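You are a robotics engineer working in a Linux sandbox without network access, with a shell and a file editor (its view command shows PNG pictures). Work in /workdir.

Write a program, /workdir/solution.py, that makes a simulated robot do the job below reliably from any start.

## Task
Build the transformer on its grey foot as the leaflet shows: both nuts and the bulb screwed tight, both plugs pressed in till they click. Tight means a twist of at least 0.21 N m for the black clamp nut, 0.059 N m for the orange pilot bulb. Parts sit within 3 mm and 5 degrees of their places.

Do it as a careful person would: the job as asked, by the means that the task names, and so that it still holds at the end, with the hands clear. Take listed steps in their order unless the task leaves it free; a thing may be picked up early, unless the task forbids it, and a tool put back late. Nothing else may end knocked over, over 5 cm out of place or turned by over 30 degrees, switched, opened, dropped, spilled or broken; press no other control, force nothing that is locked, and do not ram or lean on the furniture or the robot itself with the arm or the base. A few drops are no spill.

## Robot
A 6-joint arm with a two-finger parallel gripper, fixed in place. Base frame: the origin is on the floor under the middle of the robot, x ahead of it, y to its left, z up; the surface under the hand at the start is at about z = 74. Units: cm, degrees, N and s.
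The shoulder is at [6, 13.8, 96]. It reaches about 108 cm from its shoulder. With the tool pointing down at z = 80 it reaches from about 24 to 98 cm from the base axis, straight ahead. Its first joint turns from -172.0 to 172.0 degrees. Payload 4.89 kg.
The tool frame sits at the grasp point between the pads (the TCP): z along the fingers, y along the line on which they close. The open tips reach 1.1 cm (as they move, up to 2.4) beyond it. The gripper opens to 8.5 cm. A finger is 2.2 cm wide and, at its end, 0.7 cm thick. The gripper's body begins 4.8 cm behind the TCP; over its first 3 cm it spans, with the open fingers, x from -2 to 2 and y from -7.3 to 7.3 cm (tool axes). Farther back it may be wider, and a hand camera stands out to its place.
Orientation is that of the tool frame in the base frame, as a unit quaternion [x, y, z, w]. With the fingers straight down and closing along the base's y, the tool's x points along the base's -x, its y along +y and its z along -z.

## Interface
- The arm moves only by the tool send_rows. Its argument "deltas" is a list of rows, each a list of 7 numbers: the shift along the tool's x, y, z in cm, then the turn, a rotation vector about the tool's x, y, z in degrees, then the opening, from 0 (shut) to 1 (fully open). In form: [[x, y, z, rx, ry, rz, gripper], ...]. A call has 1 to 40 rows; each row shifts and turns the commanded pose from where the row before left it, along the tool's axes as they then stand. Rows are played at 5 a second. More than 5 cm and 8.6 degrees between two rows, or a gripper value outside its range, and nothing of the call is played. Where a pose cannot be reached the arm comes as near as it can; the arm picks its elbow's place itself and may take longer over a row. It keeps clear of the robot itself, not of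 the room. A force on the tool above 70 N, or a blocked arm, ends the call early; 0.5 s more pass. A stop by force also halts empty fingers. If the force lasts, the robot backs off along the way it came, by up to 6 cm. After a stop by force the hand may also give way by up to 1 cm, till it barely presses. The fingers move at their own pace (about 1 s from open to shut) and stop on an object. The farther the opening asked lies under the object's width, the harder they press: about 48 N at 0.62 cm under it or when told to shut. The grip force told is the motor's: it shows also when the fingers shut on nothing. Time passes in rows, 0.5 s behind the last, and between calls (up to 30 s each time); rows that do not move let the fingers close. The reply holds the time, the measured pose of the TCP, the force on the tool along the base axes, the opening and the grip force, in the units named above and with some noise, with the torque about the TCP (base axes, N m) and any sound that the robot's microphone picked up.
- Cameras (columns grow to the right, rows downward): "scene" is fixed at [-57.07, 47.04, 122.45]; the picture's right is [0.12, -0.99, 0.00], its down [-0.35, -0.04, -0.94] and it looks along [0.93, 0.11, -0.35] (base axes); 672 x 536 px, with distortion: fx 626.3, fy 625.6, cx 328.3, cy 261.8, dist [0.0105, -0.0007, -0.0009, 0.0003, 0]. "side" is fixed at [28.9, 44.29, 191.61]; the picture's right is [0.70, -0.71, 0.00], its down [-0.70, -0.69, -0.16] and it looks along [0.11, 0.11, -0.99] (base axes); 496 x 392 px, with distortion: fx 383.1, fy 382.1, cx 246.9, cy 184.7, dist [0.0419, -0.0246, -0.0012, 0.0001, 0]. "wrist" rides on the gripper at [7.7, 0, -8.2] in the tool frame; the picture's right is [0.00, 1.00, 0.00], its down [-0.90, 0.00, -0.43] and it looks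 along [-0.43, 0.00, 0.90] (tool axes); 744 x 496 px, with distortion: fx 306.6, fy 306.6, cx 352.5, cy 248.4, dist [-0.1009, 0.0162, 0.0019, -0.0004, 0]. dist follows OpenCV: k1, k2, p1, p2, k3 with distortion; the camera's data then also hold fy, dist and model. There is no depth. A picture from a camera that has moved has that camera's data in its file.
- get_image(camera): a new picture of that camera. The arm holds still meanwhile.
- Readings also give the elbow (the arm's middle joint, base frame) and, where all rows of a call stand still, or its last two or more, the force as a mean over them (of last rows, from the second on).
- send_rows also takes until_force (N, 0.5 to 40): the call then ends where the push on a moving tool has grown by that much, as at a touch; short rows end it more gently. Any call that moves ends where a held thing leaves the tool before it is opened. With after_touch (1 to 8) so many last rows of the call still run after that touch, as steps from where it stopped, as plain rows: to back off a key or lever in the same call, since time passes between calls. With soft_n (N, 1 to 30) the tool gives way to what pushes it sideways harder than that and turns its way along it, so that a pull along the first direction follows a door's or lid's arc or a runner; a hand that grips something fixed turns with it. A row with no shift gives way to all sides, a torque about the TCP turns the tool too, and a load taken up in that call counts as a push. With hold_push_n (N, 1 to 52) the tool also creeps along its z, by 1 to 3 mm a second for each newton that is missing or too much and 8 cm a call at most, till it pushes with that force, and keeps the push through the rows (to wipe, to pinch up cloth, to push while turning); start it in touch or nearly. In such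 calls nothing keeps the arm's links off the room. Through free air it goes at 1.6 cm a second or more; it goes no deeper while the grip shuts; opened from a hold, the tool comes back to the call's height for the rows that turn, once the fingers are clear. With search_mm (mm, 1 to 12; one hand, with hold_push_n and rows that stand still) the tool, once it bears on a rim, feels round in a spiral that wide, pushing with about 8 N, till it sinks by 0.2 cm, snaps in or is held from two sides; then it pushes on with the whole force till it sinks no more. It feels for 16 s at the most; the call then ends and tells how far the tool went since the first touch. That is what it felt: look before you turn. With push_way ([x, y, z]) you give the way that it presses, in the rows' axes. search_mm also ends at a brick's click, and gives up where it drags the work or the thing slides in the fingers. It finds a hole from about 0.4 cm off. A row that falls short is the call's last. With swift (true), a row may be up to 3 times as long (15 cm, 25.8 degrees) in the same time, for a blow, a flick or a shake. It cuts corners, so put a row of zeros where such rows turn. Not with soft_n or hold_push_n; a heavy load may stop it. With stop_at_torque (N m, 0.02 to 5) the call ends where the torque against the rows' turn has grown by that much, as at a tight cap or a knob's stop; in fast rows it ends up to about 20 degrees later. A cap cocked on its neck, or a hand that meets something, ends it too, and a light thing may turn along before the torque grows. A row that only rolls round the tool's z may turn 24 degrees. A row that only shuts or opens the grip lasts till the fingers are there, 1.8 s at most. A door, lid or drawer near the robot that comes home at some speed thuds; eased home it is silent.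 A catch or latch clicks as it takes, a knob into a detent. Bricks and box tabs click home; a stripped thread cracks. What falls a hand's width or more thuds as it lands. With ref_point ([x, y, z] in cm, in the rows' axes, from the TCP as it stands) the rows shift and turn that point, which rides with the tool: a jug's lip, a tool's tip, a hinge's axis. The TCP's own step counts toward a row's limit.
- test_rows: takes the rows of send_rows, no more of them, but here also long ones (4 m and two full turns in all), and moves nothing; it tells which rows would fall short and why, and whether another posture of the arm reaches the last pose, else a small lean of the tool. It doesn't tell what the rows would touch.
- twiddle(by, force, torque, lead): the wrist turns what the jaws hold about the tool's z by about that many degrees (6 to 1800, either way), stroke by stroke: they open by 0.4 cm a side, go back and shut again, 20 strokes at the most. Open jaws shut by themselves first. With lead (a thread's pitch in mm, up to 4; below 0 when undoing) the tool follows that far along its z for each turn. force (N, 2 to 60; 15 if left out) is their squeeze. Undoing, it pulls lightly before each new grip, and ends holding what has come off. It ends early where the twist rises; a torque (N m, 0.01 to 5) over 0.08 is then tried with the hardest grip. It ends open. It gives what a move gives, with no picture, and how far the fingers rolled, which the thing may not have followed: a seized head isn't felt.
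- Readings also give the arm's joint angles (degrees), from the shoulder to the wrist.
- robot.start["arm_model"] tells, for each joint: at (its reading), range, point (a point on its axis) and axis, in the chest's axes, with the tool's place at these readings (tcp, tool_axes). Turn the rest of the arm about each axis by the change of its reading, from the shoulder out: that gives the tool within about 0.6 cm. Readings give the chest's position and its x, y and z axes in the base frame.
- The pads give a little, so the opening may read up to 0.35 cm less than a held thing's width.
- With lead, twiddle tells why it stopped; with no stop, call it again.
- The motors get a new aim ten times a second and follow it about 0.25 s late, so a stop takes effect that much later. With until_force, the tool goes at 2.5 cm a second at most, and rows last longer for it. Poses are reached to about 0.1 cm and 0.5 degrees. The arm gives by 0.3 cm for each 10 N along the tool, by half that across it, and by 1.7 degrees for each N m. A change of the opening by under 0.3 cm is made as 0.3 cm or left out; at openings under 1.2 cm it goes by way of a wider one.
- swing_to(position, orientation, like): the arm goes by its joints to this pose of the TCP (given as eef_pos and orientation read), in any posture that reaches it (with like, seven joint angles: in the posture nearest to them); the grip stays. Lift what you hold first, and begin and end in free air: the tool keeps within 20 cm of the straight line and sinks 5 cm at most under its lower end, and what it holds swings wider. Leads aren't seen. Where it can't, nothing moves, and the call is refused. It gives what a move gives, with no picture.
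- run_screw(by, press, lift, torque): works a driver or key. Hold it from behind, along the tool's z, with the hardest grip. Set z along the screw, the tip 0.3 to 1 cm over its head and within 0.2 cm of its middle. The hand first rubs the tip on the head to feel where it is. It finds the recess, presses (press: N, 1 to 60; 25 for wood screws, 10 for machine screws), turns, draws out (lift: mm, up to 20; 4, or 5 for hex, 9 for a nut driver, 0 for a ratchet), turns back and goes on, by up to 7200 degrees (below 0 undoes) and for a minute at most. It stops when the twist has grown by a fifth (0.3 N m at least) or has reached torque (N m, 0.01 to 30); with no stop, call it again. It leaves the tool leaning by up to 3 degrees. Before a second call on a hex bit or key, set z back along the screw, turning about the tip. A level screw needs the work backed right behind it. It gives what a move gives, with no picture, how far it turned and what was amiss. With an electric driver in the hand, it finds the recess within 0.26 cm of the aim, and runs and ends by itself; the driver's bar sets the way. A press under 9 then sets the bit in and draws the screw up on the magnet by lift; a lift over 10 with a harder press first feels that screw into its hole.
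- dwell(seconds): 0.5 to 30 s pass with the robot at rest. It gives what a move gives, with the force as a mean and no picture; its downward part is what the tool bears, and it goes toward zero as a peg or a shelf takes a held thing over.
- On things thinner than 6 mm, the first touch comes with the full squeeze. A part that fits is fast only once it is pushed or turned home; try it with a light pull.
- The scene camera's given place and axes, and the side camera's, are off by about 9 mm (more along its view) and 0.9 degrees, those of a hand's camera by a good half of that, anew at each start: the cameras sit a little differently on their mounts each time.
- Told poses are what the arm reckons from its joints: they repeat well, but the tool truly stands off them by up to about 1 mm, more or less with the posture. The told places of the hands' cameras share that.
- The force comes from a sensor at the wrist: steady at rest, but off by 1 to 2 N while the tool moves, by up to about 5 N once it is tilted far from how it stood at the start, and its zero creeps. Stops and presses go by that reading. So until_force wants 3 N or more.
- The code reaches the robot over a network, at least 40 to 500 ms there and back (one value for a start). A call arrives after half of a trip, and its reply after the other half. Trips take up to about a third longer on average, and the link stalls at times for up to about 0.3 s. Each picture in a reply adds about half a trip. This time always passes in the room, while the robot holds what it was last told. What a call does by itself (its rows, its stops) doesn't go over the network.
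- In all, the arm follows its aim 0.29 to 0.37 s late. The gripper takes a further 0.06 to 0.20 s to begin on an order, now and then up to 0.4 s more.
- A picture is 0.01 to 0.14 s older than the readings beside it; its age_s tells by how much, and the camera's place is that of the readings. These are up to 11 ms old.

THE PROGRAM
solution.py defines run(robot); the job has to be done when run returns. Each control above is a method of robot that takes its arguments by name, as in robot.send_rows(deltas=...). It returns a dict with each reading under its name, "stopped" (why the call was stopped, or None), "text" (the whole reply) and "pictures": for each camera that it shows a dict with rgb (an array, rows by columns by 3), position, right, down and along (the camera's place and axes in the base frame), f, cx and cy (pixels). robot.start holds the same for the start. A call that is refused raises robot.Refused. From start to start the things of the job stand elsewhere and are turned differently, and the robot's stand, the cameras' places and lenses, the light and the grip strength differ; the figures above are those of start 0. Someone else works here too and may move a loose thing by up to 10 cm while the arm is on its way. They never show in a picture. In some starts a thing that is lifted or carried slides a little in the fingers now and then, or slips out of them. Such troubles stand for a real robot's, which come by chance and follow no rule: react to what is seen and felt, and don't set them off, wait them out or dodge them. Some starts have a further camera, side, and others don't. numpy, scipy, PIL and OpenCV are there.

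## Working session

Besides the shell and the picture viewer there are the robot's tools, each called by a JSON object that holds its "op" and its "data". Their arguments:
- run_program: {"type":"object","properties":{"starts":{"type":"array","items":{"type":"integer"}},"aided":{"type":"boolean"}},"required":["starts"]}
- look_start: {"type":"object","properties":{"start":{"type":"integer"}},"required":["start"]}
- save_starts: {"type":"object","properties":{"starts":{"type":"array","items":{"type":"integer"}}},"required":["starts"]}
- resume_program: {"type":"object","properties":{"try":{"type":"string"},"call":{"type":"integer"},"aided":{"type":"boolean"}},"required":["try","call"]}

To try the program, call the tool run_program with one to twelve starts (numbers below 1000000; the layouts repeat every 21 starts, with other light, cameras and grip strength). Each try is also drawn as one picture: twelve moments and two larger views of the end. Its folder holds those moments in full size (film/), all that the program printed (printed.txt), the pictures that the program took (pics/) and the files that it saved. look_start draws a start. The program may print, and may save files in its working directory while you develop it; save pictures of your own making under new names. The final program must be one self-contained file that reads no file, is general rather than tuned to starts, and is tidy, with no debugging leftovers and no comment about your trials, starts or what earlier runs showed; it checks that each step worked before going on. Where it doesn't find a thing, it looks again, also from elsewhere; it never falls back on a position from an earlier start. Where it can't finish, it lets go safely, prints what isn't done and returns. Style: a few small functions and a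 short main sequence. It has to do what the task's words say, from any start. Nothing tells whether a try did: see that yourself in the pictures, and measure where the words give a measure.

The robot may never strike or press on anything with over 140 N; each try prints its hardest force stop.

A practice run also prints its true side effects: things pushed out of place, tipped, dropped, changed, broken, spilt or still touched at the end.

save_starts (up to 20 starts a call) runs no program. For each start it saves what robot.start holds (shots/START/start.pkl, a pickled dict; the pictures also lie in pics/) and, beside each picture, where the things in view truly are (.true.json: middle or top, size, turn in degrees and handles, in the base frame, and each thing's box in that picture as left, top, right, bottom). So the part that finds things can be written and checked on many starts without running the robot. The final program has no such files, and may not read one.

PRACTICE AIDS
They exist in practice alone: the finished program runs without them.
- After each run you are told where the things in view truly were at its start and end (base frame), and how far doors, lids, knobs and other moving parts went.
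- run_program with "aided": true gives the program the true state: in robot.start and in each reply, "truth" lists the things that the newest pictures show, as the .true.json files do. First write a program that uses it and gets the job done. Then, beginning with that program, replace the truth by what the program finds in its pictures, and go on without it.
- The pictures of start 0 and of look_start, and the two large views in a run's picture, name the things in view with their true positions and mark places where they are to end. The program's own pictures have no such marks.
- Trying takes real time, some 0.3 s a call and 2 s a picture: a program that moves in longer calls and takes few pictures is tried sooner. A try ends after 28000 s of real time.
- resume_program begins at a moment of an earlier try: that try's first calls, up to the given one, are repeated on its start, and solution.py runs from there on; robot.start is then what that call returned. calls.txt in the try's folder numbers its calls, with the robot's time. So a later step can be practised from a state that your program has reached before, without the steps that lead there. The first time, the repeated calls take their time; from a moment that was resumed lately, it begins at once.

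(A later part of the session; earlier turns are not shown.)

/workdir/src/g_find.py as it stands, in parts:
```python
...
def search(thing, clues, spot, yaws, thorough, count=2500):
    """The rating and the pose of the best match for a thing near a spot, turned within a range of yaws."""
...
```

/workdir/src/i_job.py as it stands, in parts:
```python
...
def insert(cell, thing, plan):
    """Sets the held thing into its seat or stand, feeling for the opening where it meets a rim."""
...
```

```bash
cd /workdir && for s in 63 80 31 40; do echo "=== $s"; sed -n '/== park/,/== core/p' runs/031_start$s/log.txt | grep -v ' pic ' | sed 's/np.float64//g' | cut -c1-190 | head -44; done
```

```text
=== 63
== park 32 t=165
  #33 84s 9  p=62.46 15.58 85.32 F=0.4 -0.2 -0.5 M=-0.01 0.00 0.01 w=8.5/0  
  #35 87s 9  p=61.36 13.40 84.98 F=0.0 1.3 0.2 M=-0.14 0.04 -0.02 w=8.5/0  
locate bulb 1.05 [ 0.06 -0.03  0.06]
  #37 103s 2  p=61.37 13.41 84.99 F=0.3 1.3 0.2 M=-0.14 0.07 0.00 w=3.39/0  
  #38 107s 15  p=63.66 21.11 80.34 F=-0.6 -3.9 -2.2 M=0.22 -0.06 0.22 w=3.39/0  
take bulb shift [0.   0.79] [0.55 0.04] lean 58.0 grasp [0.   1.68 3.61] [1. 0. 0.] [ 0.   -0.5  -0.87] 3.4 board
  #40 110s 11  p=64.16 16.28 85.39 F=-0.4 0.3 -0.1 M=-0.02 -0.05 0.02 w=3.39/0  
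  #42 114s 17  p=64.63 14.23 85.40 F=-0.5 0.4 0.0 M=-0.07 -0.08 0.01 w=3.39/0  
locate bulb 0.89 [ 3.27  8.47 -0.9 ]
  #44 117s 4  p=68.02 22.75 84.51 F=-0.2 0.8 -0.2 M=-0.01 -0.04 0.00 w=3.39/0  
  #46 121s 17  p=67.23 24.75 84.53 F=-0.1 -0.1 0.1 M=0.02 0.02 0.02 w=3.39/0  
locate bulb 0.62 [-0.54  0.37  1.45]
  #48 123s 3  p=66.61 25.14 85.99 F=-0.6 0.0 -0.2 M=0.03 -0.10 0.01 w=3.39/0  
  #50 127s 17  p=67.46 23.21 85.95 F=-0.5 -0.0 -0.1 M=0.03 -0.11 0.02 w=3.39/0  
locate bulb 0.81 [ 0.2   1.26 -1.52]
  #52 129s 3  p=67.68 24.36 84.46 F=-0.4 0.0 -0.5 M=0.04 -0.08 0.04 w=3.39/0  
  #54 134s 18  p=66.83 26.42 84.48 F=-0.7 -0.2 -0.2 M=0.07 -0.08 0.01 w=3.39/0  
locate bulb 0.68 [-0.41  0.56  1.36]
  #56 136s 3  p=66.43 27.01 85.75 F=-0.6 0.1 -0.1 M=0.03 -0.05 0.02 w=3.39/0  
  #58 140s 17  p=67.28 25.01 85.80 F=-0.8 0.4 -0.0 M=-0.02 -0.11 0.02 w=3.39/0  
locate bulb 0.82 [ 0.15  1.43 -1.29]
  #60 142s 3  p=67.49 26.29 84.52 F=-0.6 0.3 -0.2 M=-0.01 -0.06 0.03 w=3.39/0  
  #62 147s 18  p=66.58 28.43 84.51 F=-0.2 -0.0 -0.4 M=0.02 -0.05 0.03 w=3.39/0  
locate bulb 0.67 [-0.34  0.52  1.17]
  #64 149s 3  p=66.16 29.00 85.69 F=-0.6 -0.2 -0.0 M=0.05 -0.08 0.00 w=3.39/0  
  #66 154s 18  p=67.11 26.95 85.69 F=-0.8 0.0 -0.2 M=0.01 -0.12 0.01 w=3.39/0  
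locate bulb 0.9 [ 0.13  1.45 -1.19]
  #68 156s 3  p=67.33 28.37 84.50 F=-0.3 0.2 -0.2 M=0.01 -0.03 0.05 w=3.39/0  
  #70 160s 18  p=66.28 30.37 84.51 F=-0.6 0.1 0.0 M=0.02 -0.05 0.02 w=3.39/0  
locate bulb 0.66 [-0.38  0.55  1.32]
! Trouble: the bulb is not to be found.
  #72 162s 2  p=66.29 30.37 84.51 F=-0.5 0.1 0.1 M=0.02 -0.06 0.01 w=3.39/0  
  #73 164s 5  p=66.27 30.37 89.47 F=-0.7 0.2 -0.3 M=-0.02 -0.06 0.00 w=3.39/0  
  #74 165s 3 until_force=25 p=66.27 30.46 90.55 F=-0.3 -0.1 -0.6 M=0.02 -0.03 0.00 w=3.39/0  
  #75 166s 2 until_force=10 p=66.27 30.46 90.54 F=-0.3 -0.2 -0.4 M=0.05 0.00 -0.01 w=3.39/0  
  #76 169s 10  p=43.84 54.64 101.27 F=-1.0 0.1 0.0 M=0.03 -0.06 0.01 w=3.39/0  
  #78 173s 17  p=40.06 57.07 101.36 F=0.0 -0.1 0.1 M=0.07 0.03 0.01 w=3.39/0  
  #80 176s 10  p=45.15 64.80 99.78 F=-1.0 -1.2 -0.4 M=0.07 -0.08 0.04 w=3.39/0 q3=27.9/28.0  
  #82 179s 12  p=65.84 29.23 95.18 F=0.0 -0.3 -0.3 M=-0.07 -0.04 0.01 w=3.39/0  
  #84 182s 8  p=60.71 16.94 92.22 F=-0.0 2.0 0.4 M=-0.25 0.05 -0.04 w=3.39/0  
  #86 185s 10  p=57.14 26.50 93.87 F=0.3 -0.0 0.2 M=0.03 0.07 0.05 w=3.39/0  
  #88 187s 5  p=66.28 28.55 85.77 F=-0.1 0.0 -0.4 M=0.01 -0.18 0.03 w=3.39/0  
  #90 190s 10  p=63.63 22.91 82.89 F=0.1 1.8 0.8 M=-0.18 0.05 -0.03 w=3.39/0  
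=== 80
== park 32 t=184
  #33 104s 9  p=58.50 66.77 85.35 F=0.5 0.6 -0.8 M=0.08 0.02 0.01 w=8.52/0  
  #35 110s 17  p=56.66 65.94 85.35 F=0.5 0.3 -0.5 M=-0.06 0.05 0.01 w=8.52/0  
locate bulb 1.14 [ 0.02  0.01 -0.25]
  #37 120s 2  p=56.66 65.94 85.36 F=0.5 0.3 -0.3 M=-0.03 0.05 0.00 w=3.43/0  
  #38 124s 10  p=54.41 68.87 81.42 F=0.9 -0.4 -0.5 M=-0.07 -0.03 -0.04 w=3.43/0  
take bulb shift [0.01 1.9 ] [0.58 0.09] lean 43.0 grasp [0.   1.99 3.13] [1. 0. 0.] [ 0.   -0.71 -0.71] 3.4 board
  #40 127s 8  p=57.44 66.95 85.12 F=0.1 0.5 -0.9 M=-0.03 0.05 0.00 w=3.43/0  
  #42 133s 17  p=59.18 65.57 85.15 F=0.5 0.0 -0.6 M=0.00 0.09 0.00 w=3.43/0  
locate bulb 0.89 [ 3.09 -4.41 -0.91]
  #44 136s 4  p=62.23 61.10 84.26 F=0.6 0.2 -1.1 M=-0.09 0.06 0.01 w=3.43/0  
  #46 141s 17  p=60.60 62.58 84.22 F=0.8 0.5 -1.1 M=-0.11 0.08 0.00 w=3.43/0  
locate bulb 0.91 [-1.09  0.78  1.73]
  #48 144s 3  p=59.55 63.32 86.06 F=0.1 -0.1 -0.5 M=0.03 0.05 0.00 w=3.43/0  
  #50 150s 17  p=61.12 61.89 86.05 F=0.3 -0.0 -0.5 M=0.02 0.11 0.00 w=3.43/0  
locate bulb 1.06 [-0.64  1.29 -1.98]
  #52 153s 3  p=60.48 63.19 83.98 F=0.6 0.1 -0.9 M=0.02 0.10 0.00 w=3.43/0  
  #54 158s 18  p=58.75 64.63 84.00 F=0.3 -0.6 -0.8 M=0.11 0.05 0.01 w=3.43/0  
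locate bulb 0.87 [-0.88  0.54  1.92]
  #56 162s 3  p=57.96 65.11 86.00 F=0.1 0.2 -0.9 M=-0.08 -0.03 -0.01 w=3.43/0  
  #58 167s 17  p=59.70 63.74 85.95 F=-0.3 0.2 -0.6 M=-0.03 -0.04 0.00 w=3.43/0  
locate bulb 0.93 [-0.72  1.29 -1.78]
  #60 170s 3  p=58.87 65.12 84.16 F=0.4 0.3 -0.4 M=0.00 0.08 0.01 w=3.43/0  
  #62 176s 18  p=57.17 66.35 84.15 F=0.6 -0.2 -1.1 M=0.03 0.06 0.00 w=3.43/0  
locate bulb 1.14 [-0.63  0.22  1.02]
  #64 179s 3  p=56.61 66.65 85.27 F=1.1 0.0 -0.8 M=-0.01 0.17 -0.02 w=3.43/0  
  #66 184s 17  p=58.33 65.26 85.28 F=0.0 -0.1 -1.0 M=0.04 0.00 0.00 w=3.43/0  
locate bulb 1.15 [0.01 0.01 0.03]
  #68 190s 2  p=58.32 65.26 85.27 F=-0.0 -0.4 -1.3 M=0.09 -0.04 -0.01 w=3.43/0  
  #69 196s 20  p=53.29 68.49 81.58 F=1.1 0.1 -0.1 M=-0.08 0.07 -0.10 w=3.43/0  
take bulb shift [0.01 0.19] [0.82 0.78] lean 35.0 grasp [ 0.   -1.6   3.83] [-1.  0.  0.] [ 0.    0.79 -0.61] 3.4 board
  #71 198s 3  p=54.16 67.84 79.89 F=0.8 0.2 -0.5 M=-0.03 0.06 -0.06 w=3.43/0  
  #72 201s 3 until_force=8 p=55.59 66.82 77.45 F=0.8 0.0 -0.5 M=-0.03 0.08 -0.06 w=3.43/0  
  #73 203s 2  p=55.59 66.82 77.46 F=0.8 0.1 -0.1 M=-0.06 0.08 -0.08 w=1.75/17  
  #74 205s 3  p=55.57 66.81 79.91 F=0.6 0.5 -1.1 M=-0.13 -0.01 -0.09 w=1.75/18  
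  #75 210s 22  p=77.86 47.58 81.67 F=2.6 2.1 0.8 M=-0.26 0.25 0.04 w=1.75/17  
   held [0.02 0.02 0.02] [-0.03 -0.02  0.03] 0.78
      base [-0.04 -0.02 -0.02] [ 0.09  0.06 -0.24] 0.72
  #77 213s 3  p=77.83 46.74 81.00 F=2.7 2.7 0.8 M=-0.28 0.31 0.08 w=1.75/17  
  #78 217s 21 until_force=4 p=77.83 46.76 79.71 F=3.3 2.6 1.6 M=-0.22 0.30 0.13 w=1.75/18 stopped in row 15: touch 
   felt [0.   0.   0.06]
  #79 218s 1  p=77.80 46.72 80.46 F=2.8 2.7 0.9 M=-0.27 0.32 0.09 w=1.75/18  
  #80 220s 3  p=77.70 47.42 80.56 F=3.1 2.3 1.1 M=-0.26 0.36 0.14 w=1.75/17  
   held [ 0. -0.  0.] [ 0. -0. -0.] 0.8
=== 31
== park 32 t=170
  #33 89s 10  p=77.17 -28.14 84.39 F=0.7 -0.3 -0.2 M=0.03 -0.03 -0.02 w=8.52/0  
  #35 93s 17  p=75.19 -27.39 84.43 F=0.1 -0.7 -0.1 M=0.17 0.01 -0.03 w=8.52/0  
locate bulb 1.2 [-0.02 -0.05 -0.01]
  #37 110s 2  p=75.19 -27.39 84.42 F=0.2 -0.8 -0.2 M=0.13 -0.03 -0.03 w=5.12/0  
  #38 118s 33  p=75.41 -29.96 81.70 F=-0.7 0.5 0.3 M=-0.09 -0.04 -0.05 w=5.12/0  
take bulb shift [0.1  1.71] [0.92 0.91] lean 8.0 grasp [ 0.32 -2.05  1.77] [ 0.  0. -1.] [-0.5   0.87  0.  ] 5.2 None
  #40 119s 3  p=75.32 -29.76 79.80 F=-0.8 0.2 0.6 M=0.00 -0.11 -0.04 w=5.12/0  
  #41 122s 3 until_force=8 p=75.39 -29.36 76.75 F=-0.9 0.5 0.7 M=-0.06 -0.12 -0.03 w=5.12/0  
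  #42 124s 2  p=75.39 -29.35 76.75 F=-0.9 0.4 0.7 M=-0.05 -0.11 -0.04 w=3.55/21  
  #43 126s 3  p=75.38 -29.35 79.30 F=-0.7 0.4 0.3 M=-0.02 -0.09 -0.04 w=3.55/20  
  #44 130s 16  p=47.09 -18.15 79.27 F=0.1 -0.7 -0.3 M=0.04 -0.03 0.00 w=3.55/20  
  #45 132s 10 until_force=5 p=47.08 -18.26 76.92 F=0.1 -0.3 0.4 M=0.05 0.00 0.00 w=3.55/21 stopped in row 9: touch 
  #46 133s 2  p=47.08 -18.26 76.92 F=-0.1 -0.4 0.4 M=0.07 -0.02 0.00 w=3.88/0  
  #47 138s dwell seconds=4 p=47.08 -18.26 76.92 F=-0.1 -0.4 0.4 M=0.08 0.01 0.01 w=3.88/0  
  #48 139s 2  p=47.08 -18.26 76.92 F=-0.1 -0.4 0.4 M=0.07 -0.03 0.01 w=4.35/0  
  #49 141s 5  p=46.98 -18.23 81.99 F=-0.1 -0.4 -0.1 M=0.12 0.03 -0.02 w=4.35/0  
  #50 142s 3  p=47.60 -18.36 84.44 F=-0.7 -0.0 0.1 M=0.04 -0.06 -0.04 w=4.35/0  
  #52 145s 10  p=50.30 -18.34 83.67 F=-0.8 0.9 0.6 M=-0.17 -0.11 -0.02 w=4.35/0  
locate bulb 0.65 [-2.01 -0.47 -0.08]
  #54 148s 7  p=45.72 -18.13 84.44 F=-0.1 -0.1 0.2 M=0.03 0.05 -0.01 w=4.35/0  
  #56 151s 10  p=47.87 -18.49 83.78 F=-0.8 0.8 0.8 M=-0.17 -0.13 -0.01 w=4.35/0  
locate bulb 0.67 [-0.66 -1.05  0.03]
  #58 154s 7  p=44.80 -18.63 84.46 F=-0.1 -0.1 0.2 M=0.06 0.01 -0.02 w=4.35/0  
  #60 159s 18  p=43.77 -20.60 84.42 F=-0.3 -0.2 -0.2 M=0.01 -0.03 -0.02 w=4.35/0  
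locate bulb 0.71 [-0.47 -0.51  0.78]
  #62 161s 3  p=43.30 -21.07 85.26 F=-0.4 -0.1 -0.3 M=0.04 -0.06 -0.02 w=4.35/0  
  #64 165s 17  p=44.28 -19.18 85.26 F=-0.4 -0.6 0.1 M=0.09 -0.09 0.00 w=4.35/0  
locate bulb 0.89 [-0.27 -1.11 -1.73]
  #66 167s 3  p=44.07 -20.27 83.95 F=-0.5 -0.1 0.3 M=0.00 -0.08 -0.05 w=4.35/0  
  #68 172s 18  p=43.00 -22.25 83.95 F=-0.1 -0.3 0.0 M=0.08 0.00 -0.02 w=4.35/0  
locate bulb 0.74 [-0.74 -0.54  1.83]
  #70 174s 3  p=42.18 -22.66 85.33 F=-0.7 -0.1 -0.1 M=0.02 -0.06 -0.01 w=4.35/0  
  #72 179s 18  p=43.37 -20.93 85.33 F=-0.4 -0.5 -0.2 M=0.09 -0.07 -0.01 w=4.35/0  
locate bulb 0.81 [-0.24 -1.14 -1.87]
  #74 181s 3  p=43.11 -21.94 83.93 F=-0.3 -0.2 0.0 M=0.00 -0.06 0.00 w=4.35/0  
  #76 186s 18  p=41.99 -23.91 83.95 F=-0.4 -0.1 -0.0 M=0.03 -0.02 -0.02 w=4.35/0  
locate bulb 0.68 [-0.68 -0.5   1.72]
  #78 188s 3  p=41.18 -24.34 85.17 F=-0.4 -0.0 -0.2 M=-0.01 -0.03 -0.02 w=4.35/0  
  #80 192s 18  p=42.46 -22.51 85.17 F=-0.7 -0.2 -0.1 M=0.05 -0.15 -0.02 w=4.35/0  
locate bulb 0.83 [-0.33 -1.15 -1.74]
! Trouble: the bulb is not to be found.
  #82 194s 2  p=42.46 -22.52 85.17 F=-0.8 -0.3 -0.2 M=0.03 -0.14 0.00 w=4.35/0  
  #83 196s 5  p=42.45 -22.51 90.20 F=-0.5 0.1 0.2 M=0.00 -0.04 -0.02 w=4.35/0  
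=== 40
== park 32 t=199
  #33 85s 6  p=29.91 -60.78 85.40 F=-0.3 -0.1 0.2 M=0.00 0.04 -0.01 w=8.52/0  
  #35 89s 18  p=29.48 -62.87 85.38 F=0.0 0.5 0.4 M=-0.08 0.01 0.00 w=8.52/0  
locate bulb 0.57 [-2.96  6.93 -0.16]
  #37 92s 4  p=26.52 -55.90 85.28 F=-0.1 -0.1 0.5 M=0.13 0.05 0.00 w=8.52/0  
  #39 95s 10  p=26.34 -58.73 84.48 F=-0.1 -0.2 1.4 M=-0.03 0.01 -0.01 w=8.52/0  
locate bulb 0.95 [-0.26  0.52  0.56]
  #41 98s 5  p=25.03 -55.22 85.76 F=-0.1 -0.7 0.1 M=0.12 -0.03 -0.02 w=8.52/0  
  #43 102s 17  p=25.37 -53.01 85.73 F=0.1 -0.2 0.7 M=0.04 0.00 0.00 w=8.52/0  
locate bulb 1.14 [ 5.85  5.96 -1.43]
  #45 105s 4  p=31.10 -47.15 84.41 F=0.4 -0.2 0.1 M=0.04 -0.02 -0.01 w=8.52/0  
  #47 108s 10  p=28.95 -45.45 83.59 F=0.1 0.1 -0.4 M=0.00 0.01 -0.03 w=8.52/0  
locate bulb 0.97 [-0.01 -0.02  0.02]
  #49 113s 2  p=28.95 -45.45 83.59 F=0.1 0.0 -0.7 M=-0.03 -0.01 -0.03 w=3.4/0  
  #50 116s 10  p=27.95 -44.33 80.02 F=0.1 1.2 -1.3 M=-0.28 -0.17 -0.15 w=3.4/0  
take bulb shift [0.02 0.72] [0.81 0.76] lean 50.0 grasp [0.   1.85 3.38] [1. 0. 0.] [ 0.   -0.61 -0.79] 3.4 board
  #52 117s 3  p=29.02 -45.56 78.69 F=-0.2 1.0 -1.6 M=-0.27 -0.17 -0.11 w=3.4/0  
  #53 119s 3 until_force=8 p=29.58 -46.19 78.04 F=-0.3 1.1 -1.6 M=-0.26 -0.15 -0.10 w=3.4/0 stopped in row 1: touch 
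! Trouble: the hand does not get at the bulb.
  #54 120s 2  p=29.56 -46.17 78.06 F=-0.4 0.9 -0.9 M=-0.23 -0.19 -0.06 w=3.4/0  
  #55 122s 5  p=26.89 -43.30 81.19 F=-0.2 1.0 -2.2 M=-0.23 -0.21 -0.05 w=3.4/0  
  #56 123s 3 until_force=25 p=26.90 -43.35 82.25 F=0.2 0.7 -2.5 M=-0.28 -0.15 -0.13 w=3.4/0  
  #57 126s 6 until_force=10 p=29.08 -40.03 82.26 F=-0.5 0.9 -2.2 M=-0.29 -0.24 -0.06 w=3.4/0  
  #58 128s 10  p=49.84 -46.86 100.99 F=-0.3 0.7 -0.9 M=-0.05 -0.09 -0.02 w=3.4/0  
  #60 132s 12  p=55.33 -42.10 99.62 F=-0.3 -0.1 -0.6 M=0.00 -0.04 -0.01 w=3.4/0  
  #62 134s 7  p=60.05 -54.37 99.71 F=-0.2 0.2 1.7 M=0.03 -0.05 -0.02 w=3.4/0 q3=22.4/22.8  
  #64 138s 10  p=31.96 -74.35 95.20 F=-0.6 -0.5 0.2 M=0.06 0.03 0.00 w=3.4/0  
  #66 141s 10  p=30.33 -65.27 94.00 F=-0.2 0.4 -0.3 M=-0.02 -0.01 -0.02 w=3.4/0  
  #68 146s 21  p=27.49 -71.99 95.17 F=-0.1 -0.0 -0.1 M=0.00 -0.01 -0.03 w=3.4/0  
  #70 149s 8  p=32.71 -48.98 84.30 F=-0.2 0.0 0.3 M=0.04 -0.04 -0.01 w=3.4/0  
  #72 152s 10  p=34.35 -50.58 83.80 F=-0.4 -0.6 1.3 M=0.02 -0.09 -0.04 w=3.4/0  
locate bulb 1.09 [0.03 0.03 0.  ]
  #74 162s 2  p=34.35 -50.58 83.80 F=-0.3 -0.8 1.1 M=0.07 -0.03 -0.03 w=3.4/0  
  #75 165s 12  p=31.10 -48.03 81.62 F=-0.1 -0.9 0.6 M=0.16 0.01 -0.01 w=3.4/0  
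take bulb shift [0.01 0.71] [0.87 0.84] lean 3.0 grasp [0.   1.71 2.6 ] [-1.  0.  0.] [ 0. -1. -0.] 3.4 None
  #77 167s 3  p=31.25 -47.81 79.64 F=-0.1 -0.2 0.6 M=0.01 -0.02 -0.01 w=3.4/0  
  #78 169s 3 until_force=8 p=31.16 -47.76 78.10 F=-0.5 -0.3 1.4 M=0.10 -0.09 -0.01 w=3.4/0 stopped in row 1: touch 
! Trouble: the hand does not get at the bulb.
  #79 170s 2  p=31.17 -47.77 78.10 F=-0.3 -0.3 1.0 M=0.07 0.01 0.00 w=3.4/0  
  #80 172s 5  p=31.19 -47.96 83.09 F=-0.5 -0.4 0.2 M=0.07 -0.07 -0.02 w=3.4/0  
  #81 173s 3 until_force=25 p=31.19 -47.94 84.06 F=-0.4 -0.6 -0.1 M=0.10 -0.06 -0.04 w=3.4/0  
  #82 174s 2 until_force=10 p=31.19 -47.94 84.05 F=-0.4 -0.3 0.0 M=0.06 -0.04 -0.03 w=3.4/0  
== core 82 t=297
```

```bash
cd /workdir && grep -h '^found' runs/031_start40/log.txt runs/0*_start19/log.txt | cut -c1-600; grep -h "No view" runs/031_start40/log.txt | sort | uniq -c; cat src/g_find.py
```

```text
found foot [ 52.8 -50.1  81.4]; core [ 59.6 -29.3  78.8]; blue coil [ 44.1 -41.   76.6]; red coil None; yoke [ 87.  -21.5  76.2]; saddle [ 80.8 -17.5  75.5]; bar [  39.5 -116.6   74.7]; nut [ 60.2 -58.3  74.8]; nut [ 19.6 -89.8  75.2]; plug [ 28.  -90.3  75. ]; holder None; bulb [ 29.  -61.7  75.9]; leaflet [ 78.4 -83.2  87.2]; board [ 73.9 -21.9  74.8]; board [ 29.9 -72.6  75.2];
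found foot [ 52.9 -50.1  81.4]; core [ 59.7 -29.3  78.9]; blue coil [ 44.2 -40.9  76.6]; red coil [ 19.4 -39.1  76.6]; yoke [ 47.5 -20.8  75.1]; saddle [ 80.9 -17.5  75.7]; bar [ 85.2 -26.1  76.3]; nut [ 60.3 -58.3  74.9]; nut [ 19.7 -89.8  74.8]; plug [ 28.1 -90.3  74.9]; holder [ 32.4 -45.2  75. ]; bulb [ 29.1 -61.7  75.8]; leaflet [ 69.3 -66.3  87.4]; board [ 74.  -21.8  74.8]; board [ 30.1 -72.6  75.2];
from f_world import *

# ---------------------------------------------------------------- finding things in pictures

# Brightness, warmth and purple tint, all as logarithms against the bench: (middle, spread).
COLOURS = {"bench": ((-0.05, 0, 0), (0.27, 0.045, 0.016)), "wood": ((-0.1, 0.57, -0.04), (0.3, 0.09, 0.022)),
           "wall": ((0.3, 0.08, 0.025), (0.25, 0.04, 0.015)), "paper": ((0.4, 0.11, -0.003), (0.3, 0.06, 0.02)),
           "grey": ((-0.6, -0.09, -0.02), (0.35, 0.05, 0.022)), "iron": ((-0.3, 0.02, 0.022), (0.4, 0.08, 0.015)),
           "black": ((-1.2, 0.04, 0.01), (0.35, 0.1, 0.035)), "white": ((0.35, 0.09, 0.003), (0.3, 0.05, 0.016)),
           "steel": ((0.1, 0.06, 0.016), (0.3, 0.06, 0.015)), "brass": ((-0.15, 1.0, -0.23), (0.4, 0.25, 0.08)),
           "blue": ((-0.55, -0.85, 0.1), (0.4, 0.22, 0.06)), "red": ((-0.85, 1.05, 0.45), (0.35, 0.2, 0.09)),
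           "copper": ((-0.75, 1.2, 0.03), (0.35, 0.25, 0.06)), "yellow": ((0, 1.45, -0.47), (0.4, 0.25, 0.11)),
           "orange": ((-0.1, 1.3, -0.08), (0.3, 0.25, 0.09))}
SIDES = np.array([heading(137.508 * i) * np.sqrt(1 - z * z) + z * UP for i, z in enumerate(np.linspace(-0.99, 0.99, 110))])


def density(tones, colour):
    middle, spread = np.float32(COLOURS[colour])
    return (1 + (((tones - middle) / spread) ** 2).sum(-1) / 6) ** -4 / spread.prod()


class Clues:
    """The colours and edges in a view, less what the hand and the known things cover."""

    def __init__(self, view, ground, known):
        self.view, self.open = view, view.valid.copy()
        for body, T in (view.hand, *known):
            for hull in body.hulls:
                view.paint(self.open, apply(T, hull.points[hull.vertices]))
        self.open = cv2.erode(self.open, np.ones((5, 5)))
        at = view.pixels(ground)[None]
        logs = np.log(sample(view.rgb, at)[sample(self.open, at, cv2.INTER_NEAREST) > 0] + 8.0).reshape(-1, 3)
        self.mix = np.float32([[0, 1, 0.5], [1, 0, -1], [0, -1, 0.5]])
        tones = np.vstack([logs @ self.mix, [(4.8, -0.07, -0.01)] * 5])
        self.bench = np.float32([np.median(tones[:, 0]), *np.median(tones[np.abs(tones[:, 1] + 0.07) < 0.2, 1:], axis=0)])

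    def maps(self, colours, box):
        """Within a box of the picture: the edges as doubled angles, and the likeness (-1 to 1) to each colour."""
        view, shown = self.view, np.float32(self.open[box][..., None])
        tones = np.log(cv2.GaussianBlur(view.rgb[box] + np.float32(8), (0, 0), 0.9)) @ self.mix - self.bench
        usual = ("bench", "wood", "wall") if "paper" in colours else ("bench", "wood")
        ground = sum(density(tones, c) for c in usual if c not in colours) + 0.6
        likeness = np.stack([2 / (1 + ground / density(tones, c)) - 1 for c in colours], -1)
        dx, dy = view.dx[box], view.dy[box]
        edges = np.stack([(dx * dx - dy * dy).sum(2), (2 * dx * dy).sum(2)], -1)
        return edges / (np.linalg.norm(edges, axis=2, keepdims=True) + 0.05) * shown, likeness * shown


@lru_cache(None)
def aspects(shape, count=48):
    """For each side of a shape: even samples of the edges and of the skin that show, and how much there is of each."""
    def even(chosen, weights):
        return chosen[np.searchsorted(np.cumsum(weights), (np.arange(count) + 0.5) / count * weights.sum())], weights.sum()

    rows = []
    for side in SIDES:
        eye = shape.middle + side * (25 + shape.radius)
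        edge, skin = shape.outline(eye), shape.face(eye)
        skin = skin if len(skin) else np.arange(1)
        rows.append((*even(edge, np.linalg.norm(np.cross(shape.along[edge], side), axis=1)),
                     *even(skin, np.maximum(shape.normal[skin] @ side, 0.01))))
    edge, length, skin, area = map(np.array, zip(*rows))
    return edge, length / length.mean(), skin, area / area.mean()


class Judge:
    """Rates many poses of a shape at once, all near one spot."""

    def __init__(self, shape, clues, spot, reach):
        self.shape, self.pivot, self.patches = shape, shape.skin.mean(0), []
        colours, self.channel = np.unique(shape.colour, return_inverse=True)
        around = spot + (shape.radius + reach) * SIDES
        shown = {c: sample(c.open, c.view.pixels(spot + shape.radius * 0.6 * SIDES)[None]).mean() for c in clues}
        clues = sorted((c for c in clues if shown[c] > 0.3), key=lambda c: np.linalg.norm(c.view.eye - spot) / shown[c])[:5]
        self.witnesses = sum(shown[c] for c in clues) + 0.2
        for clue in clues:
            at = np.clip(clue.view.pixels(around), 0, clue.open.shape[::-1]).astype(int)
            corner, end = at.min(0), at.max(0)
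            self.patches.append((clue.view, corner, clue.maps(list(colours), np.s_[corner[1]:end[1], corner[0]:end[0]]),
                                 clue.view.f / np.linalg.norm(clue.view.eye - spot)))

    def focus(self, blur):
        """Blurs the maps by so many cm."""
        self.blurred = []
        for view, corner, maps, scale in self.patches:
            width = max(blur * scale, 0.8)
            step = max(width / 1.5, 1)
            small = (cv2.resize(m, None, fx=1 / step, fy=1 / step, interpolation=cv2.INTER_AREA) for m in maps)
            edges, likeness = (cv2.GaussianBlur(m, (0, 0), width / step) for m in small)
            self.blurred.append((view, corner, step, edges * np.float32(np.hypot(1, width / 1.5) ** 0.8), likeness))

    def rate(self, places, axes):
        """The pivot stands at the places, turned to the axes."""
        shape, (edge, length, skin, area), total = self.shape, aspects(self.shape), 0
        for view, corner, step, edges, likeness in self.blurred:
            side = (np.einsum("nij,ni->nj", axes, view.eye - places) @ SIDES.T).argmax(1)
            turned, offset = np.float32(axes.transpose(0, 2, 1) @ view.pose[:3, :3]), np.float32((places - view.eye) @ view.pose[:3, :3])

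            def seen(points):
                points = np.float32(points - self.pivot) @ turned + offset[:, None]
                flat = points[..., :2] / np.maximum(points[..., 2:], 1)
                return flat, (flat * view.f + np.float32(view.centre - corner + 0.5)) / step - 0.5

            flat, at = seen(shape.edge[edge[side]])
            along = np.float32(shape.along)[edge[side]] @ turned
            u, v = (along[..., i] - flat[..., i] * along[..., 2] for i in (0, 1))
            found = sample(edges, at)
            total += length[side] * ((found[..., 0] * (v * v - u * u) - found[..., 1] * 2 * u * v) / (u * u + v * v + 1e-6)).mean(1)
            found = sample(likeness, seen(shape.skin[skin[side]])[1]).reshape(*at.shape[:2], -1)
            total += 0.7 * area[side] * np.take_along_axis(found, self.channel[skin[side]][..., None], 2).mean((1, 2))
        return total / self.witnesses


def improve(judge, places, axes, blurs, loose, brood=24):
    """Lets each pose climb by random steps while the maps come into focus; gives them with their ratings, best first."""
    count, sway = len(places), (1, 1, 0.7 * loose, 0.8 * loose, 0.8 * loose, 1)
    for blur in blurs:
        judge.focus(blur)
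        for _ in range(4):
            steps = CHANCE.normal(size=(count, brood, 6)) * sway * blur * np.linspace(0, 1.2, brood)[:, None]
            steps = (steps * (CHANCE.random(steps.shape) < 0.6)).reshape(-1, 6)
            turns = Rotation.from_rotvec(steps[:, 3:] * 2 / judge.shape.radius).as_matrix()
            places, axes = places.repeat(brood, 0) + steps[:, :3], turns @ axes.repeat(brood, 0)
            low = places[:, 2] + (axes[:, 2] @ (judge.shape.corners[::2] - judge.pivot).T).min(1) - BENCH
            ratings = judge.rate(places, axes) - 0.1 * np.maximum(-low - 0.1, low - 1.9).clip(0) + 0.1 * axes[:, 2, 2].clip(-1, 0)
            best = ratings.reshape(count, brood).argmax(1) + brood * np.arange(count)
            places, axes, ratings = places[best], axes[best], ratings[best]
    order = np.argsort(-ratings)
    return places[order], axes[order], ratings[order]


def search(thing, clues, spot, yaws, thorough, count=2500):
    """The rating and the pose of the best match for a thing near a spot, turned within a range of yaws."""
    shape, loose = thing.shape, bool(thing.grips)
    reach, coarse = 0.5 + 0.4 * shape.radius, 0.12 + 0.09 * shape.radius
    judge = Judge(shape, clues, spot, 2 * reach)
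    if not judge.patches:
        return -1, None
    lying = np.array([resting(thing, up, np.zeros(3), 0) for up in thing.rests[:1] * 2 + thing.rests])
    lying = lying[CHANCE.integers(len(lying), size=count)]
    tilts = CHANCE.normal(size=(count, 3)) * (20, 20, 0) * CHANCE.random((count, 1)) * loose
    axes = (Rotation.from_rotvec(tilts, True) * Rotation.from_rotvec(CHANCE.uniform(*yaws, (count, 1)) * UP, True)).as_matrix() @ lying[:, :3, :3]
    places = spot + CHANCE.normal(size=(count, 3)) * reach / 2
    places[:, 2] = BENCH + 0.9 * CHANCE.random(count) * loose - (axes[:, 2] @ (shape.corners - judge.pivot).T).min(1)
    judge.focus(coarse)
    best = np.argsort(-judge.rate(places, axes))[:30]
    if thing.pose is not None and np.linalg.norm(apply(thing.pose, judge.pivot) - spot) < 2 * reach:
        places[best[-1]], axes[best[-1]] = apply(thing.pose, judge.pivot), thing.pose[:3, :3]
    blurs = np.geomspace(coarse, 0.06 + 0.02 * shape.radius, 4)
    places, axes, ratings = improve(judge, places[best], axes[best], blurs, loose)
    if thorough:
        others = Rotation.create_group("O" if loose else "C4" if np.ptp(yaws) > 180 else "C1").as_matrix()
        places, axes, ratings = improve(judge, np.vstack([places[:6], [places[0]] * len(others)]),
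                                        np.vstack([axes[:6], axes[0] @ others]), blurs[[1, 1, 2, 3, 3]], loose)
    return ratings[0], pose(places[0], axes[0]) @ pose(-judge.pivot)


def likely_spots(thing, clues, grid, count):
    """The places on a grid where most of the views show a thing's colours."""
    shape = thing.shape
    colour = max(set(shape.colour), key=lambda c: np.sum(shape.colour == c) * (c != "copper"))
    places = grid + UP * (0.45 + apply(resting(thing, thing.rests[0], np.zeros(3), 0), shape.skin)[:, 2].mean())
    votes, voters = 0, 0.7
    for clue in clues:
        at, shown = clue.view.pixels(places), clue.open[::2, ::2]
        likeness = clue.maps([colour], np.s_[::2, ::2])[1][..., 0]
        votes, voters = votes + sample(likeness + shown, at / 2), voters + sample(shown, at / 2)
    size = shape.radius / np.linalg.norm(grid[0, 0] - grid[0, 1])
    votes = ndimage.gaussian_filter(votes / voters, size / 4)
    peaks = (votes == ndimage.maximum_filter(votes, int(size) + 2)) & (votes > 0.3 * votes.max())
    return places[peaks][np.argsort(-votes[peaks])[:count]]


def find(thing, clues, grid, blockers, count=4, yaws=(0, 360)):
    """Looks for a thing over a grid of places. Gives how sure it is (about 1 at best) and the pose."""
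    spread = (0.5, 0.5, 0.5, 10, 10, 10) if thing.grips else (2, 2, 0.2, 0.3, 0.3, 5)

    def trial(spot, thorough):
        rating, T = search(thing, clues, spot, yaws, thorough)
        if rating <= 0:
            return 0, None, spot
        T, share, _ = fit(thing.shape, T, [clue.view for clue in clues], spread, blockers, (3, 2, 2, 1.5)[not thorough:])
        return min(rating, 1.5) * share, T, spot

    trials = sorted((trial(spot, False) for spot in likely_spots(thing, clues, grid, count)), key=lambda t: -t[0])
    trials += [trial(spot, True) for merit, _, spot in trials[:2] if merit > 0.6 * trials[0][0]]
    return max(trials, key=lambda t: t[0], default=(0, None))[:2]


def calibrate(foot, clues):
    """Tells from views of the foot how the camera is off its told place. Gives the foot's pose, the edge share and that."""
    shape, views, seen = foot.shape, [clue.view for clue in clues], []
    for clue in clues:
        T = search(foot, [clue], apply(foot.pose, shape.middle), bearing(foot.pose[:3, 0]) + np.array([-10, 10]), True)[1]
        T, share, _ = fit(shape, foot.pose if T is None else T, [clue.view], (1, 1, 1, 2, 2, 3), (), (7, 5, 3, 2))
        seen.append((share ** 2, clue.view.pixels(apply(T, shape.corners[::8]))))

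    def misses(x):
        corners = apply(foot.pose @ shift(*x[6:8]) @ turn(z=x[8]), shape.corners[::8])
        return np.ravel([weight * (view.pixels(apply(view.pose @ inv(view.pose @ nudge(x[:6])), corners)) - at)
                         for view, (weight, at) in zip(views, seen)])

    x = least_squares(lambda x: np.r_[misses(x), x], np.zeros(9), loss="soft_l1").x
    for view in views:
        view.pose = view.pose @ nudge(x[:6])
    T, share, fix = fit(shape, foot.pose @ shift(*x[6:8]) @ turn(z=x[8]), views, (1, 1, 0.08, 0.05, 0.05, 3), (), (4, 3, 2, 1.5, 1.5),
                        slack=(0.5, 0.5, 0.8, 1, 1, 1))
    return T, share, nudge(x[:6]) @ fix


def work_bearing(picture):
    """In which direction from the shoulder the scene camera shows the wooden boards."""
    view = View(picture, np.eye(4), OPEN)
    bearings = np.arange(-100, 140, 2)
    at = view.pixels(np.array([[r * heading(b) + (*SHOULDER[:2], BENCH) for b in bearings] for r in range(36, 100, 2)]))
    red, green, blue = (sample(view.rgb, at) + 1.0).transpose(2, 0, 1)
    wood = (red > 1.35 * blue) & (green > 1.15 * blue) & (sample(view.valid, at) > 0)
    if not wood.any():
        raise Trouble("the boards are not to be seen")
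    return np.percentile(bearings[wood.nonzero()[1]], [3, 97]).mean()
```

```bash
cd /workdir && cat src/d_fit.py; cat dev/look.py dev/data.py; cat dev/exp.py
```

```text
from c_parts import *

# ---------------------------------------------------------------- pictures, and poses fitted to their edges

MOUNT = shift(7.7, 0, -8.2) @ turn(y=-25.5) @ turn(z=90)


@lru_cache(None)
def hand_body(width):
    return Body(hand_solids(width)[:9])


def sample(image, at, how=cv2.INTER_LINEAR):
    """The image's values at rows of pixel places; 0 outside."""
    return cv2.remap(image, at.astype(np.float32), None, how)


def camera_pose(picture):
    return pose(picture["position"], Rotation.from_matrix(np.array([picture[a] for a in ("right", "down", "along")]).T).as_matrix())


class View:
    """A picture freed of its distortion."""

    def __init__(self, picture, tool, width, fix=np.eye(4)):
        self.pose = camera_pose(picture) @ fix
        self.tool, self.hand = tool, (hand_body(round(width, 1)), tool)
        rows, columns = picture["rgb"].shape[:2]
        self.f, self.centre = picture["f"], np.array([picture["cx"] + 40, picture["cy"] + 20])
        lens = np.array([[self.f, 0, picture["cx"]], [0, picture.get("fy", self.f), picture["cy"]], [0, 0, 1]])
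        ideal = np.array([[self.f, 0, self.centre[0]], [0, self.f, self.centre[1]], [0, 0, 1]])
        x, y = cv2.initUndistortRectifyMap(lens, np.array(picture.get("dist", np.zeros(5)), float), None, ideal,
                                           (columns + 80, rows + 40), cv2.CV_32FC1)
        self.rgb = cv2.remap(np.ascontiguousarray(picture["rgb"]), x, y, cv2.INTER_CUBIC, borderMode=cv2.BORDER_REPLICATE)
        self.valid = np.uint8((x > 2) & (x < columns - 3) & (y > 2) & (y < rows - 3))
        smooth = cv2.GaussianBlur(np.sqrt(self.rgb + np.float32(8)), (0, 0), 0.7)
        self.dx, self.dy = cv2.Sobel(smooth, -1, 1, 0, scale=1 / 8), cv2.Sobel(smooth, -1, 0, 1, scale=1 / 8)

    @property
    def eye(self):
        return self.pose[:3, 3]

    def pixels(self, points):
        seen = (points - self.eye) @ self.pose[:3, :3]
        return seen[..., :2] / np.maximum(seen[..., 2:], 1e-3) * self.f + self.centre

    def paint(self, mask, corners):
        """Clears the mask where a convex solid covers it."""
        depth = (corners - self.eye) @ self.pose[:3, 2] - 1
        near, far = corners[depth <= 0], corners[depth > 0]
        if len(far):
            cuts = far[:, None] + (near - far[:, None]) * (depth[depth > 0, None] / np.subtract.outer(depth[depth > 0], depth[depth <= 0]))[..., None]
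            cv2.fillConvexPoly(mask, cv2.convexHull(np.int32(self.pixels(np.vstack([far, *cuts])))), 0)

    def shows(self, points, blockers=()):
        """Which points lie in the picture with nothing in front of them."""
        shown = sample(self.valid, self.pixels(points)[None], cv2.INTER_NEAREST)[0] > 0
        for (body, T), grown in ((self.hand, 0.12), *((blocker, -0.02) for blocker in blockers)):
            if shown.any():
                shown[shown] = ~body.hides(apply(inv(T), points[shown]), apply(inv(T), self.eye), grown)
        return shown

    def nearest_edges(self, at, normals, reach):
        """How far along each normal an edge lies, in pixels, and how distinct it is."""
        steps = np.arange(-reach - 0.5, reach + 0.6, 0.5)
        line = at[:, None] + steps[:, None] * normals[:, None]
        sideways = normals[:, None, ::-1] * (1, -1)
        slope = sum(sample(self.dx, line + k * sideways) * normals[:, None, :1]
                    + sample(self.dy, line + k * sideways) * normals[:, None, 1:] for k in (-1, 0, 1))
        slope = np.linalg.norm(slope / 3, axis=2)
        before, here, after = slope[:, :-2], slope[:, 1:-1], slope[:, 2:]
        merit = np.where((here >= before) & (here > after), np.sqrt(here) * np.exp(-0.5 * (steps[1:-1] / reach) ** 2), 0)
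        best = np.arange(len(at)), merit.argmax(1)
        offset = steps[1:-1][best[1]] + 0.25 * (before - after)[best] / np.minimum((before - 2 * here + after)[best], -1e-6)
        return np.where(merit[best] > 0, [offset, np.clip((here[best] - 0.06) / 0.2, 0, 1)], 0)


def edge_terms(shape, T, view, reach, blockers):
    """A shape's visible edge points, how their misses change as they move, the misses, and their weights."""
    chosen = shape.outline(apply(inv(T), view.eye))
    chosen = chosen[view.shows(apply(T, shape.edge[chosen]), blockers)] if len(chosen) else chosen
    if not len(chosen):
        return np.zeros((0, 3)), np.zeros((0, 3)), np.zeros(0), np.zeros(0)
    points = apply(T, shape.edge[chosen])
    at = view.pixels(points)
    normals = unit(view.pixels(points + 0.01 * shape.along[chosen] @ T[:3, :3].T) - at)[:, ::-1] * (1, -1)
    slopes = np.stack([dot(view.pixels(points + 0.01 * axis) - at, normals)[:, 0] / 0.01 for axis in np.eye(3)], 1)
    return points, slopes, *view.nearest_edges(at, normals, reach)


def leverage(points, slopes, T):
    """How the misses change as the points shift along and turn about the axes of T."""
    return np.c_[slopes @ T[:3, :3], np.radians(np.cross(points - T[:3, 3], slopes)) @ T[:3, :3]]


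def nudge(x):
    return shift(*x[:3]) @ turn(*x[3:])


def fit(shape, guess, views, spread, blockers=(), reaches=(5, 3, 2, 1.5), axes=np.eye(3), slack=np.full(6, 1e-6)):
    """Draws a pose onto the edges in the views.

    spread tells how far it may stray from the guess along and about the axes, slack how far the camera may
    be off its place. Gives the pose, the share of its edges that were found, and the camera's correction.
    """
    pivot, x = pose(apply(guess, shape.middle), axes), np.zeros(12)
    stiffness = np.r_[spread, slack] ** -2.0
    T, cameras = guess, [view.pose for view in views]
    for reach in reaches:
        terms = [edge_terms(shape, T, view, reach, blockers) for view in views]
        J = np.vstack([np.c_[leverage(points, slopes, pivot), -leverage(points, slopes, view.pose)]
                       for (points, slopes, _, _), view in zip(terms, views)])
        misses, weights = (np.concatenate([term[i] for term in terms]) for i in (2, 3))
        step = np.zeros(12)
        for _ in range(6):
            trust = weights / (1 + ((misses - J @ step) / (0.25 * reach + 0.1)) ** 2)
            step = np.linalg.solve(J.T * trust @ J + np.diag(stiffness), J.T @ (trust * misses) - stiffness * x)
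        x += step
        T = pivot @ nudge(x[:6]) @ inv(pivot) @ guess
        for view, camera in zip(views, cameras):
            view.pose = camera @ nudge(x[6:])
    return T, (weights * (np.abs(misses - J @ step) < 1)).sum() / (len(weights) + 5), nudge(x[6:])


def best_fit(shape, guesses, views, spread, blockers, axes=np.eye(3), reaches=(6, 4, 3, 2, 1.5)):
    """The pose that fits best, and its share of edges; among about equal ones, that nearest to the first guess."""
    middle = shift(*shape.middle)
    fits = [fit(shape, T, views, spread, blockers, reaches, axes)[:2] for T in guesses]
    return max(fits, key=lambda found: found[1] - np.dot(gap(found[0] @ middle, guesses[0] @ middle), (0.25, 0.012)) / shape.radius)


def around(T, step):
    """A pose and its eight neighbours in the ground plane."""
    return [T @ shift(x, y) for x in (0, -step, step) for y in (0, -step, step)]
# look.py RUN size halfwidth cx cy call... : crops of logged pictures by call number (halfwidth 0: whole picture)
from data import *
import glob,os
run=os.path.basename(sorted(glob.glob(f'/workdir/runs/{sys.argv[1]}*'))[-1])
D=load(run); size,h,cx,cy=map(int,sys.argv[2:6]); L=[l for l in D['log'] if l['cam']=='wrist']
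def one(n):
    l=min(L,key=lambda l:abs(l['n']-n)); im=picture(l)['rgb']
    return label(gam(crop(im,np.array([cx,cy]),h,size) if h else cv2.resize(im,(size,size*2//3),interpolation=cv2.INTER_AREA),.8),str(l['n']))
ims=[one(int(i)) for i in sys.argv[6:]]
sheet(ims,min(len(ims),1200//size))
import sys; sys.path.insert(0,'/workdir/dev')
from logged import *
from h_cell import *
from world import NAMES,rough
from show import sheet,gam,crop
FULL=['007_start1','007_start17',*[f'008_start{s}' for s in(3,5,9,11,13,16,18)]]
PART=[f'008_start{s}' for s in(2,4,12,19,20)]
def load(run): return pickle.load(open(f'/workdir/runs/{run}/log.pkl','rb'))
def tp(r): return pose(r['eef_pos'],Rotation.from_quat(r['orientation']).as_matrix())
def view(l,fix=np.eye(4)): return View(picture(l),tp(l['r']),l['r']['gripper_width'],fix)
def views(D,tag,fix=np.eye(4)): return [view(l,fix) for l in D['log'] if l['tag']==tag and l['cam']=='wrist']
class Fake:
    start={'eef_pos':[50,0,100],'orientation':[0,1,0,0],'gripper_width':8.5}
def truth_of(D,cell):
    out={}; nuts=list(D['truth'].get('black clamp nut',[]))
    for th in [cell.foot,*cell.parts,cell.leaflet,*cell.boards]:
        name=NAMES.get(th.name) or ('left' if th is cell.boards[0] else 'right')+' transformer parts board'
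        L=([nuts.pop()] if nuts else []) if th.name=='nut' else D['truth'].get(name,[])
        if L: out[th]=L[0]
    return out
def draw(items,v,size=400,h=None,g=.8,at=None):
    U=[v.pixels(apply(T,S.edge[S.outline(apply(inv(T),v.eye))])) for S,T in items]; u=U[0]
    c=(u.min(0)+u.max(0))/2 if at is None else at; h=h or np.ptp(u,axis=0).max()*.65
    im=gam(crop(v.rgb,c,h,size),g)
    for u,col in zip(U,[(0,255,0),(255,0,255),(0,255,255),(255,255,0)]*5):
        for p in (u-c)*size/(2*h)+size/2:
            if np.abs(p).max()<3000: cv2.circle(im,(int(p[0]*8),int(p[1]*8)),5,col,-1,cv2.LINE_AA,3)
    return im
def label(im,t): cv2.putText(im,t,(4,16),0,.5,(255,255,0),1,cv2.LINE_AA); return im
def euler(T): return Rotation.from_matrix(T[:3,:3]).as_euler('ZYX',degrees=True)
from i_job import *
def say(arm,t): print('!',t,arm.pose[:3,3].round(2),np.round(arm.reading.get('mean force',arm.reading['ft_force']),1),np.round(arm.reading['torque'],2),arm.reading['stopped'])
```

```bash
cd /workdir && OMP_NUM_THREADS=1 python dev/look.py 031_start40 600 0 0 0 2 4 6 8 && cat dev/world.py | head -40; python - <<'E'
import sys,pickle,glob,re
sys.path.insert(0,'/workdir/dev')
import numpy as np
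for d in sorted(glob.glob('/workdir/runs/0[23]*_start*')):
    try: l=[l for l in open(d+'/log.txt') if l.startswith('found')][0]
    except Exception: continue
    print(d[14:], re.search(r'leaflet[^;]*;[^;]*;[^;]*',l)[0], l.count('None'))
E
```

```text
import sys,json,pickle; sys.path.insert(0,'/workdir/src')
from f_world import *
np.set_printoptions(precision=2,suppress=True,linewidth=200)
NAMES={'foot':'transformer foot','core':'iron core','blue coil':'blue coil','red coil':'red coil','yoke':'iron yoke','saddle':'rubber saddle','bar':'clamp bar','nut':'black clamp nut','plug':'yellow link plug','holder':'white bulb holder','bulb':'orange pilot bulb','leaflet':'transformer leaflet'}
def truth(s):
    T={}
    for s_ in (s%21,s%21+21,s%21+42):
      for c in ['scene','side','wrist']:
        try: d=json.load(open(f'/workdir/shots/{s_}/pics/000_{c}.true.json'))
        except Exception: continue
        for t in d['things']: T[(t['name'],tuple(t['centre']))]=t
    return list(T.values())
def rough(thing,t):
    R=turn(z=t['yaw'])
    if t['tilt']>55: R=R@(turn(y=-90) if thing.name=='bulb' else turn(x=90))
    m=thing.shape.middle if thing.name!='leaflet' else np.array([0,0,13.25])
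    return moved(R,np.array(t['centre'])-apply(R,m))
def setup(T):
    foot,parts=make_kit(); F=make_furniture(); used=set()
    for th in [foot,*parts,*F]:
        name=NAMES.get(th.name) or ('left' if th is F[1] else 'right')+' transformer parts board'
        for t in T:
            if t['name']==name and (name,tuple(t['centre'])) not in used:
                used.add((name,tuple(t['centre']))); th.pose=rough(th,t); break
    return foot,parts,F
020_start0 leaflet [58.9 70.2 87.3]; board [18.5 76.7 74.9]; board [64.4 27.1 75.3] 0
020_start1 leaflet [85.9 -7.9 87.4]; board [62.3 28.5 74.9]; board [ 59.9 -42.5  75.2] 0
021_start0 leaflet [59.  70.2 87.3]; board [18.5 76.7 74.9]; board [64.4 27.1 75.3] 0
021_start2 leaflet [88.  42.4 87.2]; board [44.8 47.2 74.9]; board [97.8 -1.3 75.1] 0
021_start3 leaflet [38.  80.8 87.4]; board [ 6.8 57.4 74.9]; board [69.5 57.9 75.2] 0
024_start4 leaflet [47.8 80.8 87.4]; board [12.9 53.9 74.9]; board [82.7 55.6 75.2] 0
024_start5 leaflet [90.8 17.  87.4]; board [66.1 49.2 74.9]; board [ 66.5 -19.6  75.2] 0
026_start6 leaflet [44.2 79.4 87.4]; board [ 7.  55.5 74.8]; board [79.2 59.  75.2] 0
026_start7 leaflet [37.7 81.2 87.4]; board [ 2.8 52.7 74.8]; board [72.6 55.  75.2] 0
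026_start8 leaflet [86.  -7.9 87.4]; board [58.  26.5 74.9]; board [ 59.3 -43.7  75.3] 0
027_start10 leaflet [85.8 -8.  87.5]; board [61.7 29.1 74.9]; board [ 61.5 -43.6  75.3] 0
027_start12 leaflet [49.6 81.2 87.4]; board [12.  58.3 74.9]; board [80.9 55.7 75.3] 0
027_start2 leaflet [87.9 41.3 87.2]; board [44.7 47.2 74.9]; board [97.9 -1.2 75.1] 0
027_start9 leaflet [86.1 -9.2 87.4]; board [63.1 24.8 74.9]; board [ 60.5 -36.7  75.3] 0
029_start10 leaflet [85.8 -8.  87.4]; board [61.7 29.1 74.9]; board [ 61.5 -43.6  75.3] 0
029_start14 leaflet [85.8  1.9 87.4]; board [66.  37.6 74.8]; board [ 62.7 -30.2  75.2] 0
029_start15 leaflet [90.8  7.1 87.5]; board [67.  41.4 74.9]; board [ 69.1 -29.5  75.3] 0
029_start16 leaflet [43.3 81.2 87.3]; board [ 9.8 57.6 74.9]; board [76.1 53.4 75.3] 0
030_start0 leaflet [59.1 70.3 87.3]; board [18.5 76.7 74.9]; board [64.4 27.1 75.3] 0
030_start1 leaflet [85.9 -6.9 87.3]; board [62.3 28.5 74.9]; board [ 59.9 -42.5  75.2] 0
030_start17 leaflet [38.  80.8 87.4]; board [ 4.  56.9 74.9]; board [70.7 53.8 75.1] 0
030_start19 leaflet [ 69.3 -66.3  87.4]; board [ 74.  -21.8  74.8]; board [ 30.1 -72.6  75.2] 0
030_start20 leaflet [ 76.3 -59.3  87.4]; board [ 78.  -18.8  74.8]; board [ 33.8 -68.5  75.2] 0
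030_start3 leaflet [38.  80.8 87.4]; board [ 6.8 57.4 74.9]; board [69.4 57.8 75.2] 0
030_start32 leaflet [39.7 80.8 87.4]; board [ 2.5 57.3 74.9]; board [68.7 58.4 75.3] 1
030_start5 leaflet [90.8 17.  87.4]; board [66.1 49.2 74.9]; board [ 66.5 -19.6  75.2] 0
031_start25 leaflet [48.  80.9 87.4]; board [12.2 58.6 74.9]; board [82.8 55.7 75.2] 0
031_start31 leaflet [86.1 -8.  87.3]; board [61.8 29.1 74.9]; board [ 61.6 -43.6  75.3] 0
031_start40 leaflet [ 78.4 -83.2  87.2]; board [ 73.9 -21.9  74.8]; board [ 29.9 -72.6  75.2] 2
031_start45 leaflet [38.9 81.  87.3]; board [ 6.8 57.5 74.8]; board [69.5 58.  75.2] 0
031_start47 leaflet [90.9 17.1 87.4]; board [66.2 49.3 74.9]; board [ 66.5 -19.5  75.3] 0
031_start55 leaflet [71.6 64.1 87.4]; board [33.5 63.9 74.8]; board [82.9 23.  75.2] 0
031_start63 leaflet [58.8 70.2 87.4]; board [18.4 76.7 74.9]; board [64.4 27.2 75.2] 0
031_start80 leaflet [38.  80.7 87.4]; board [ 4.1 56.7 74.9]; board [70.7 53.8 75.2] 0
```

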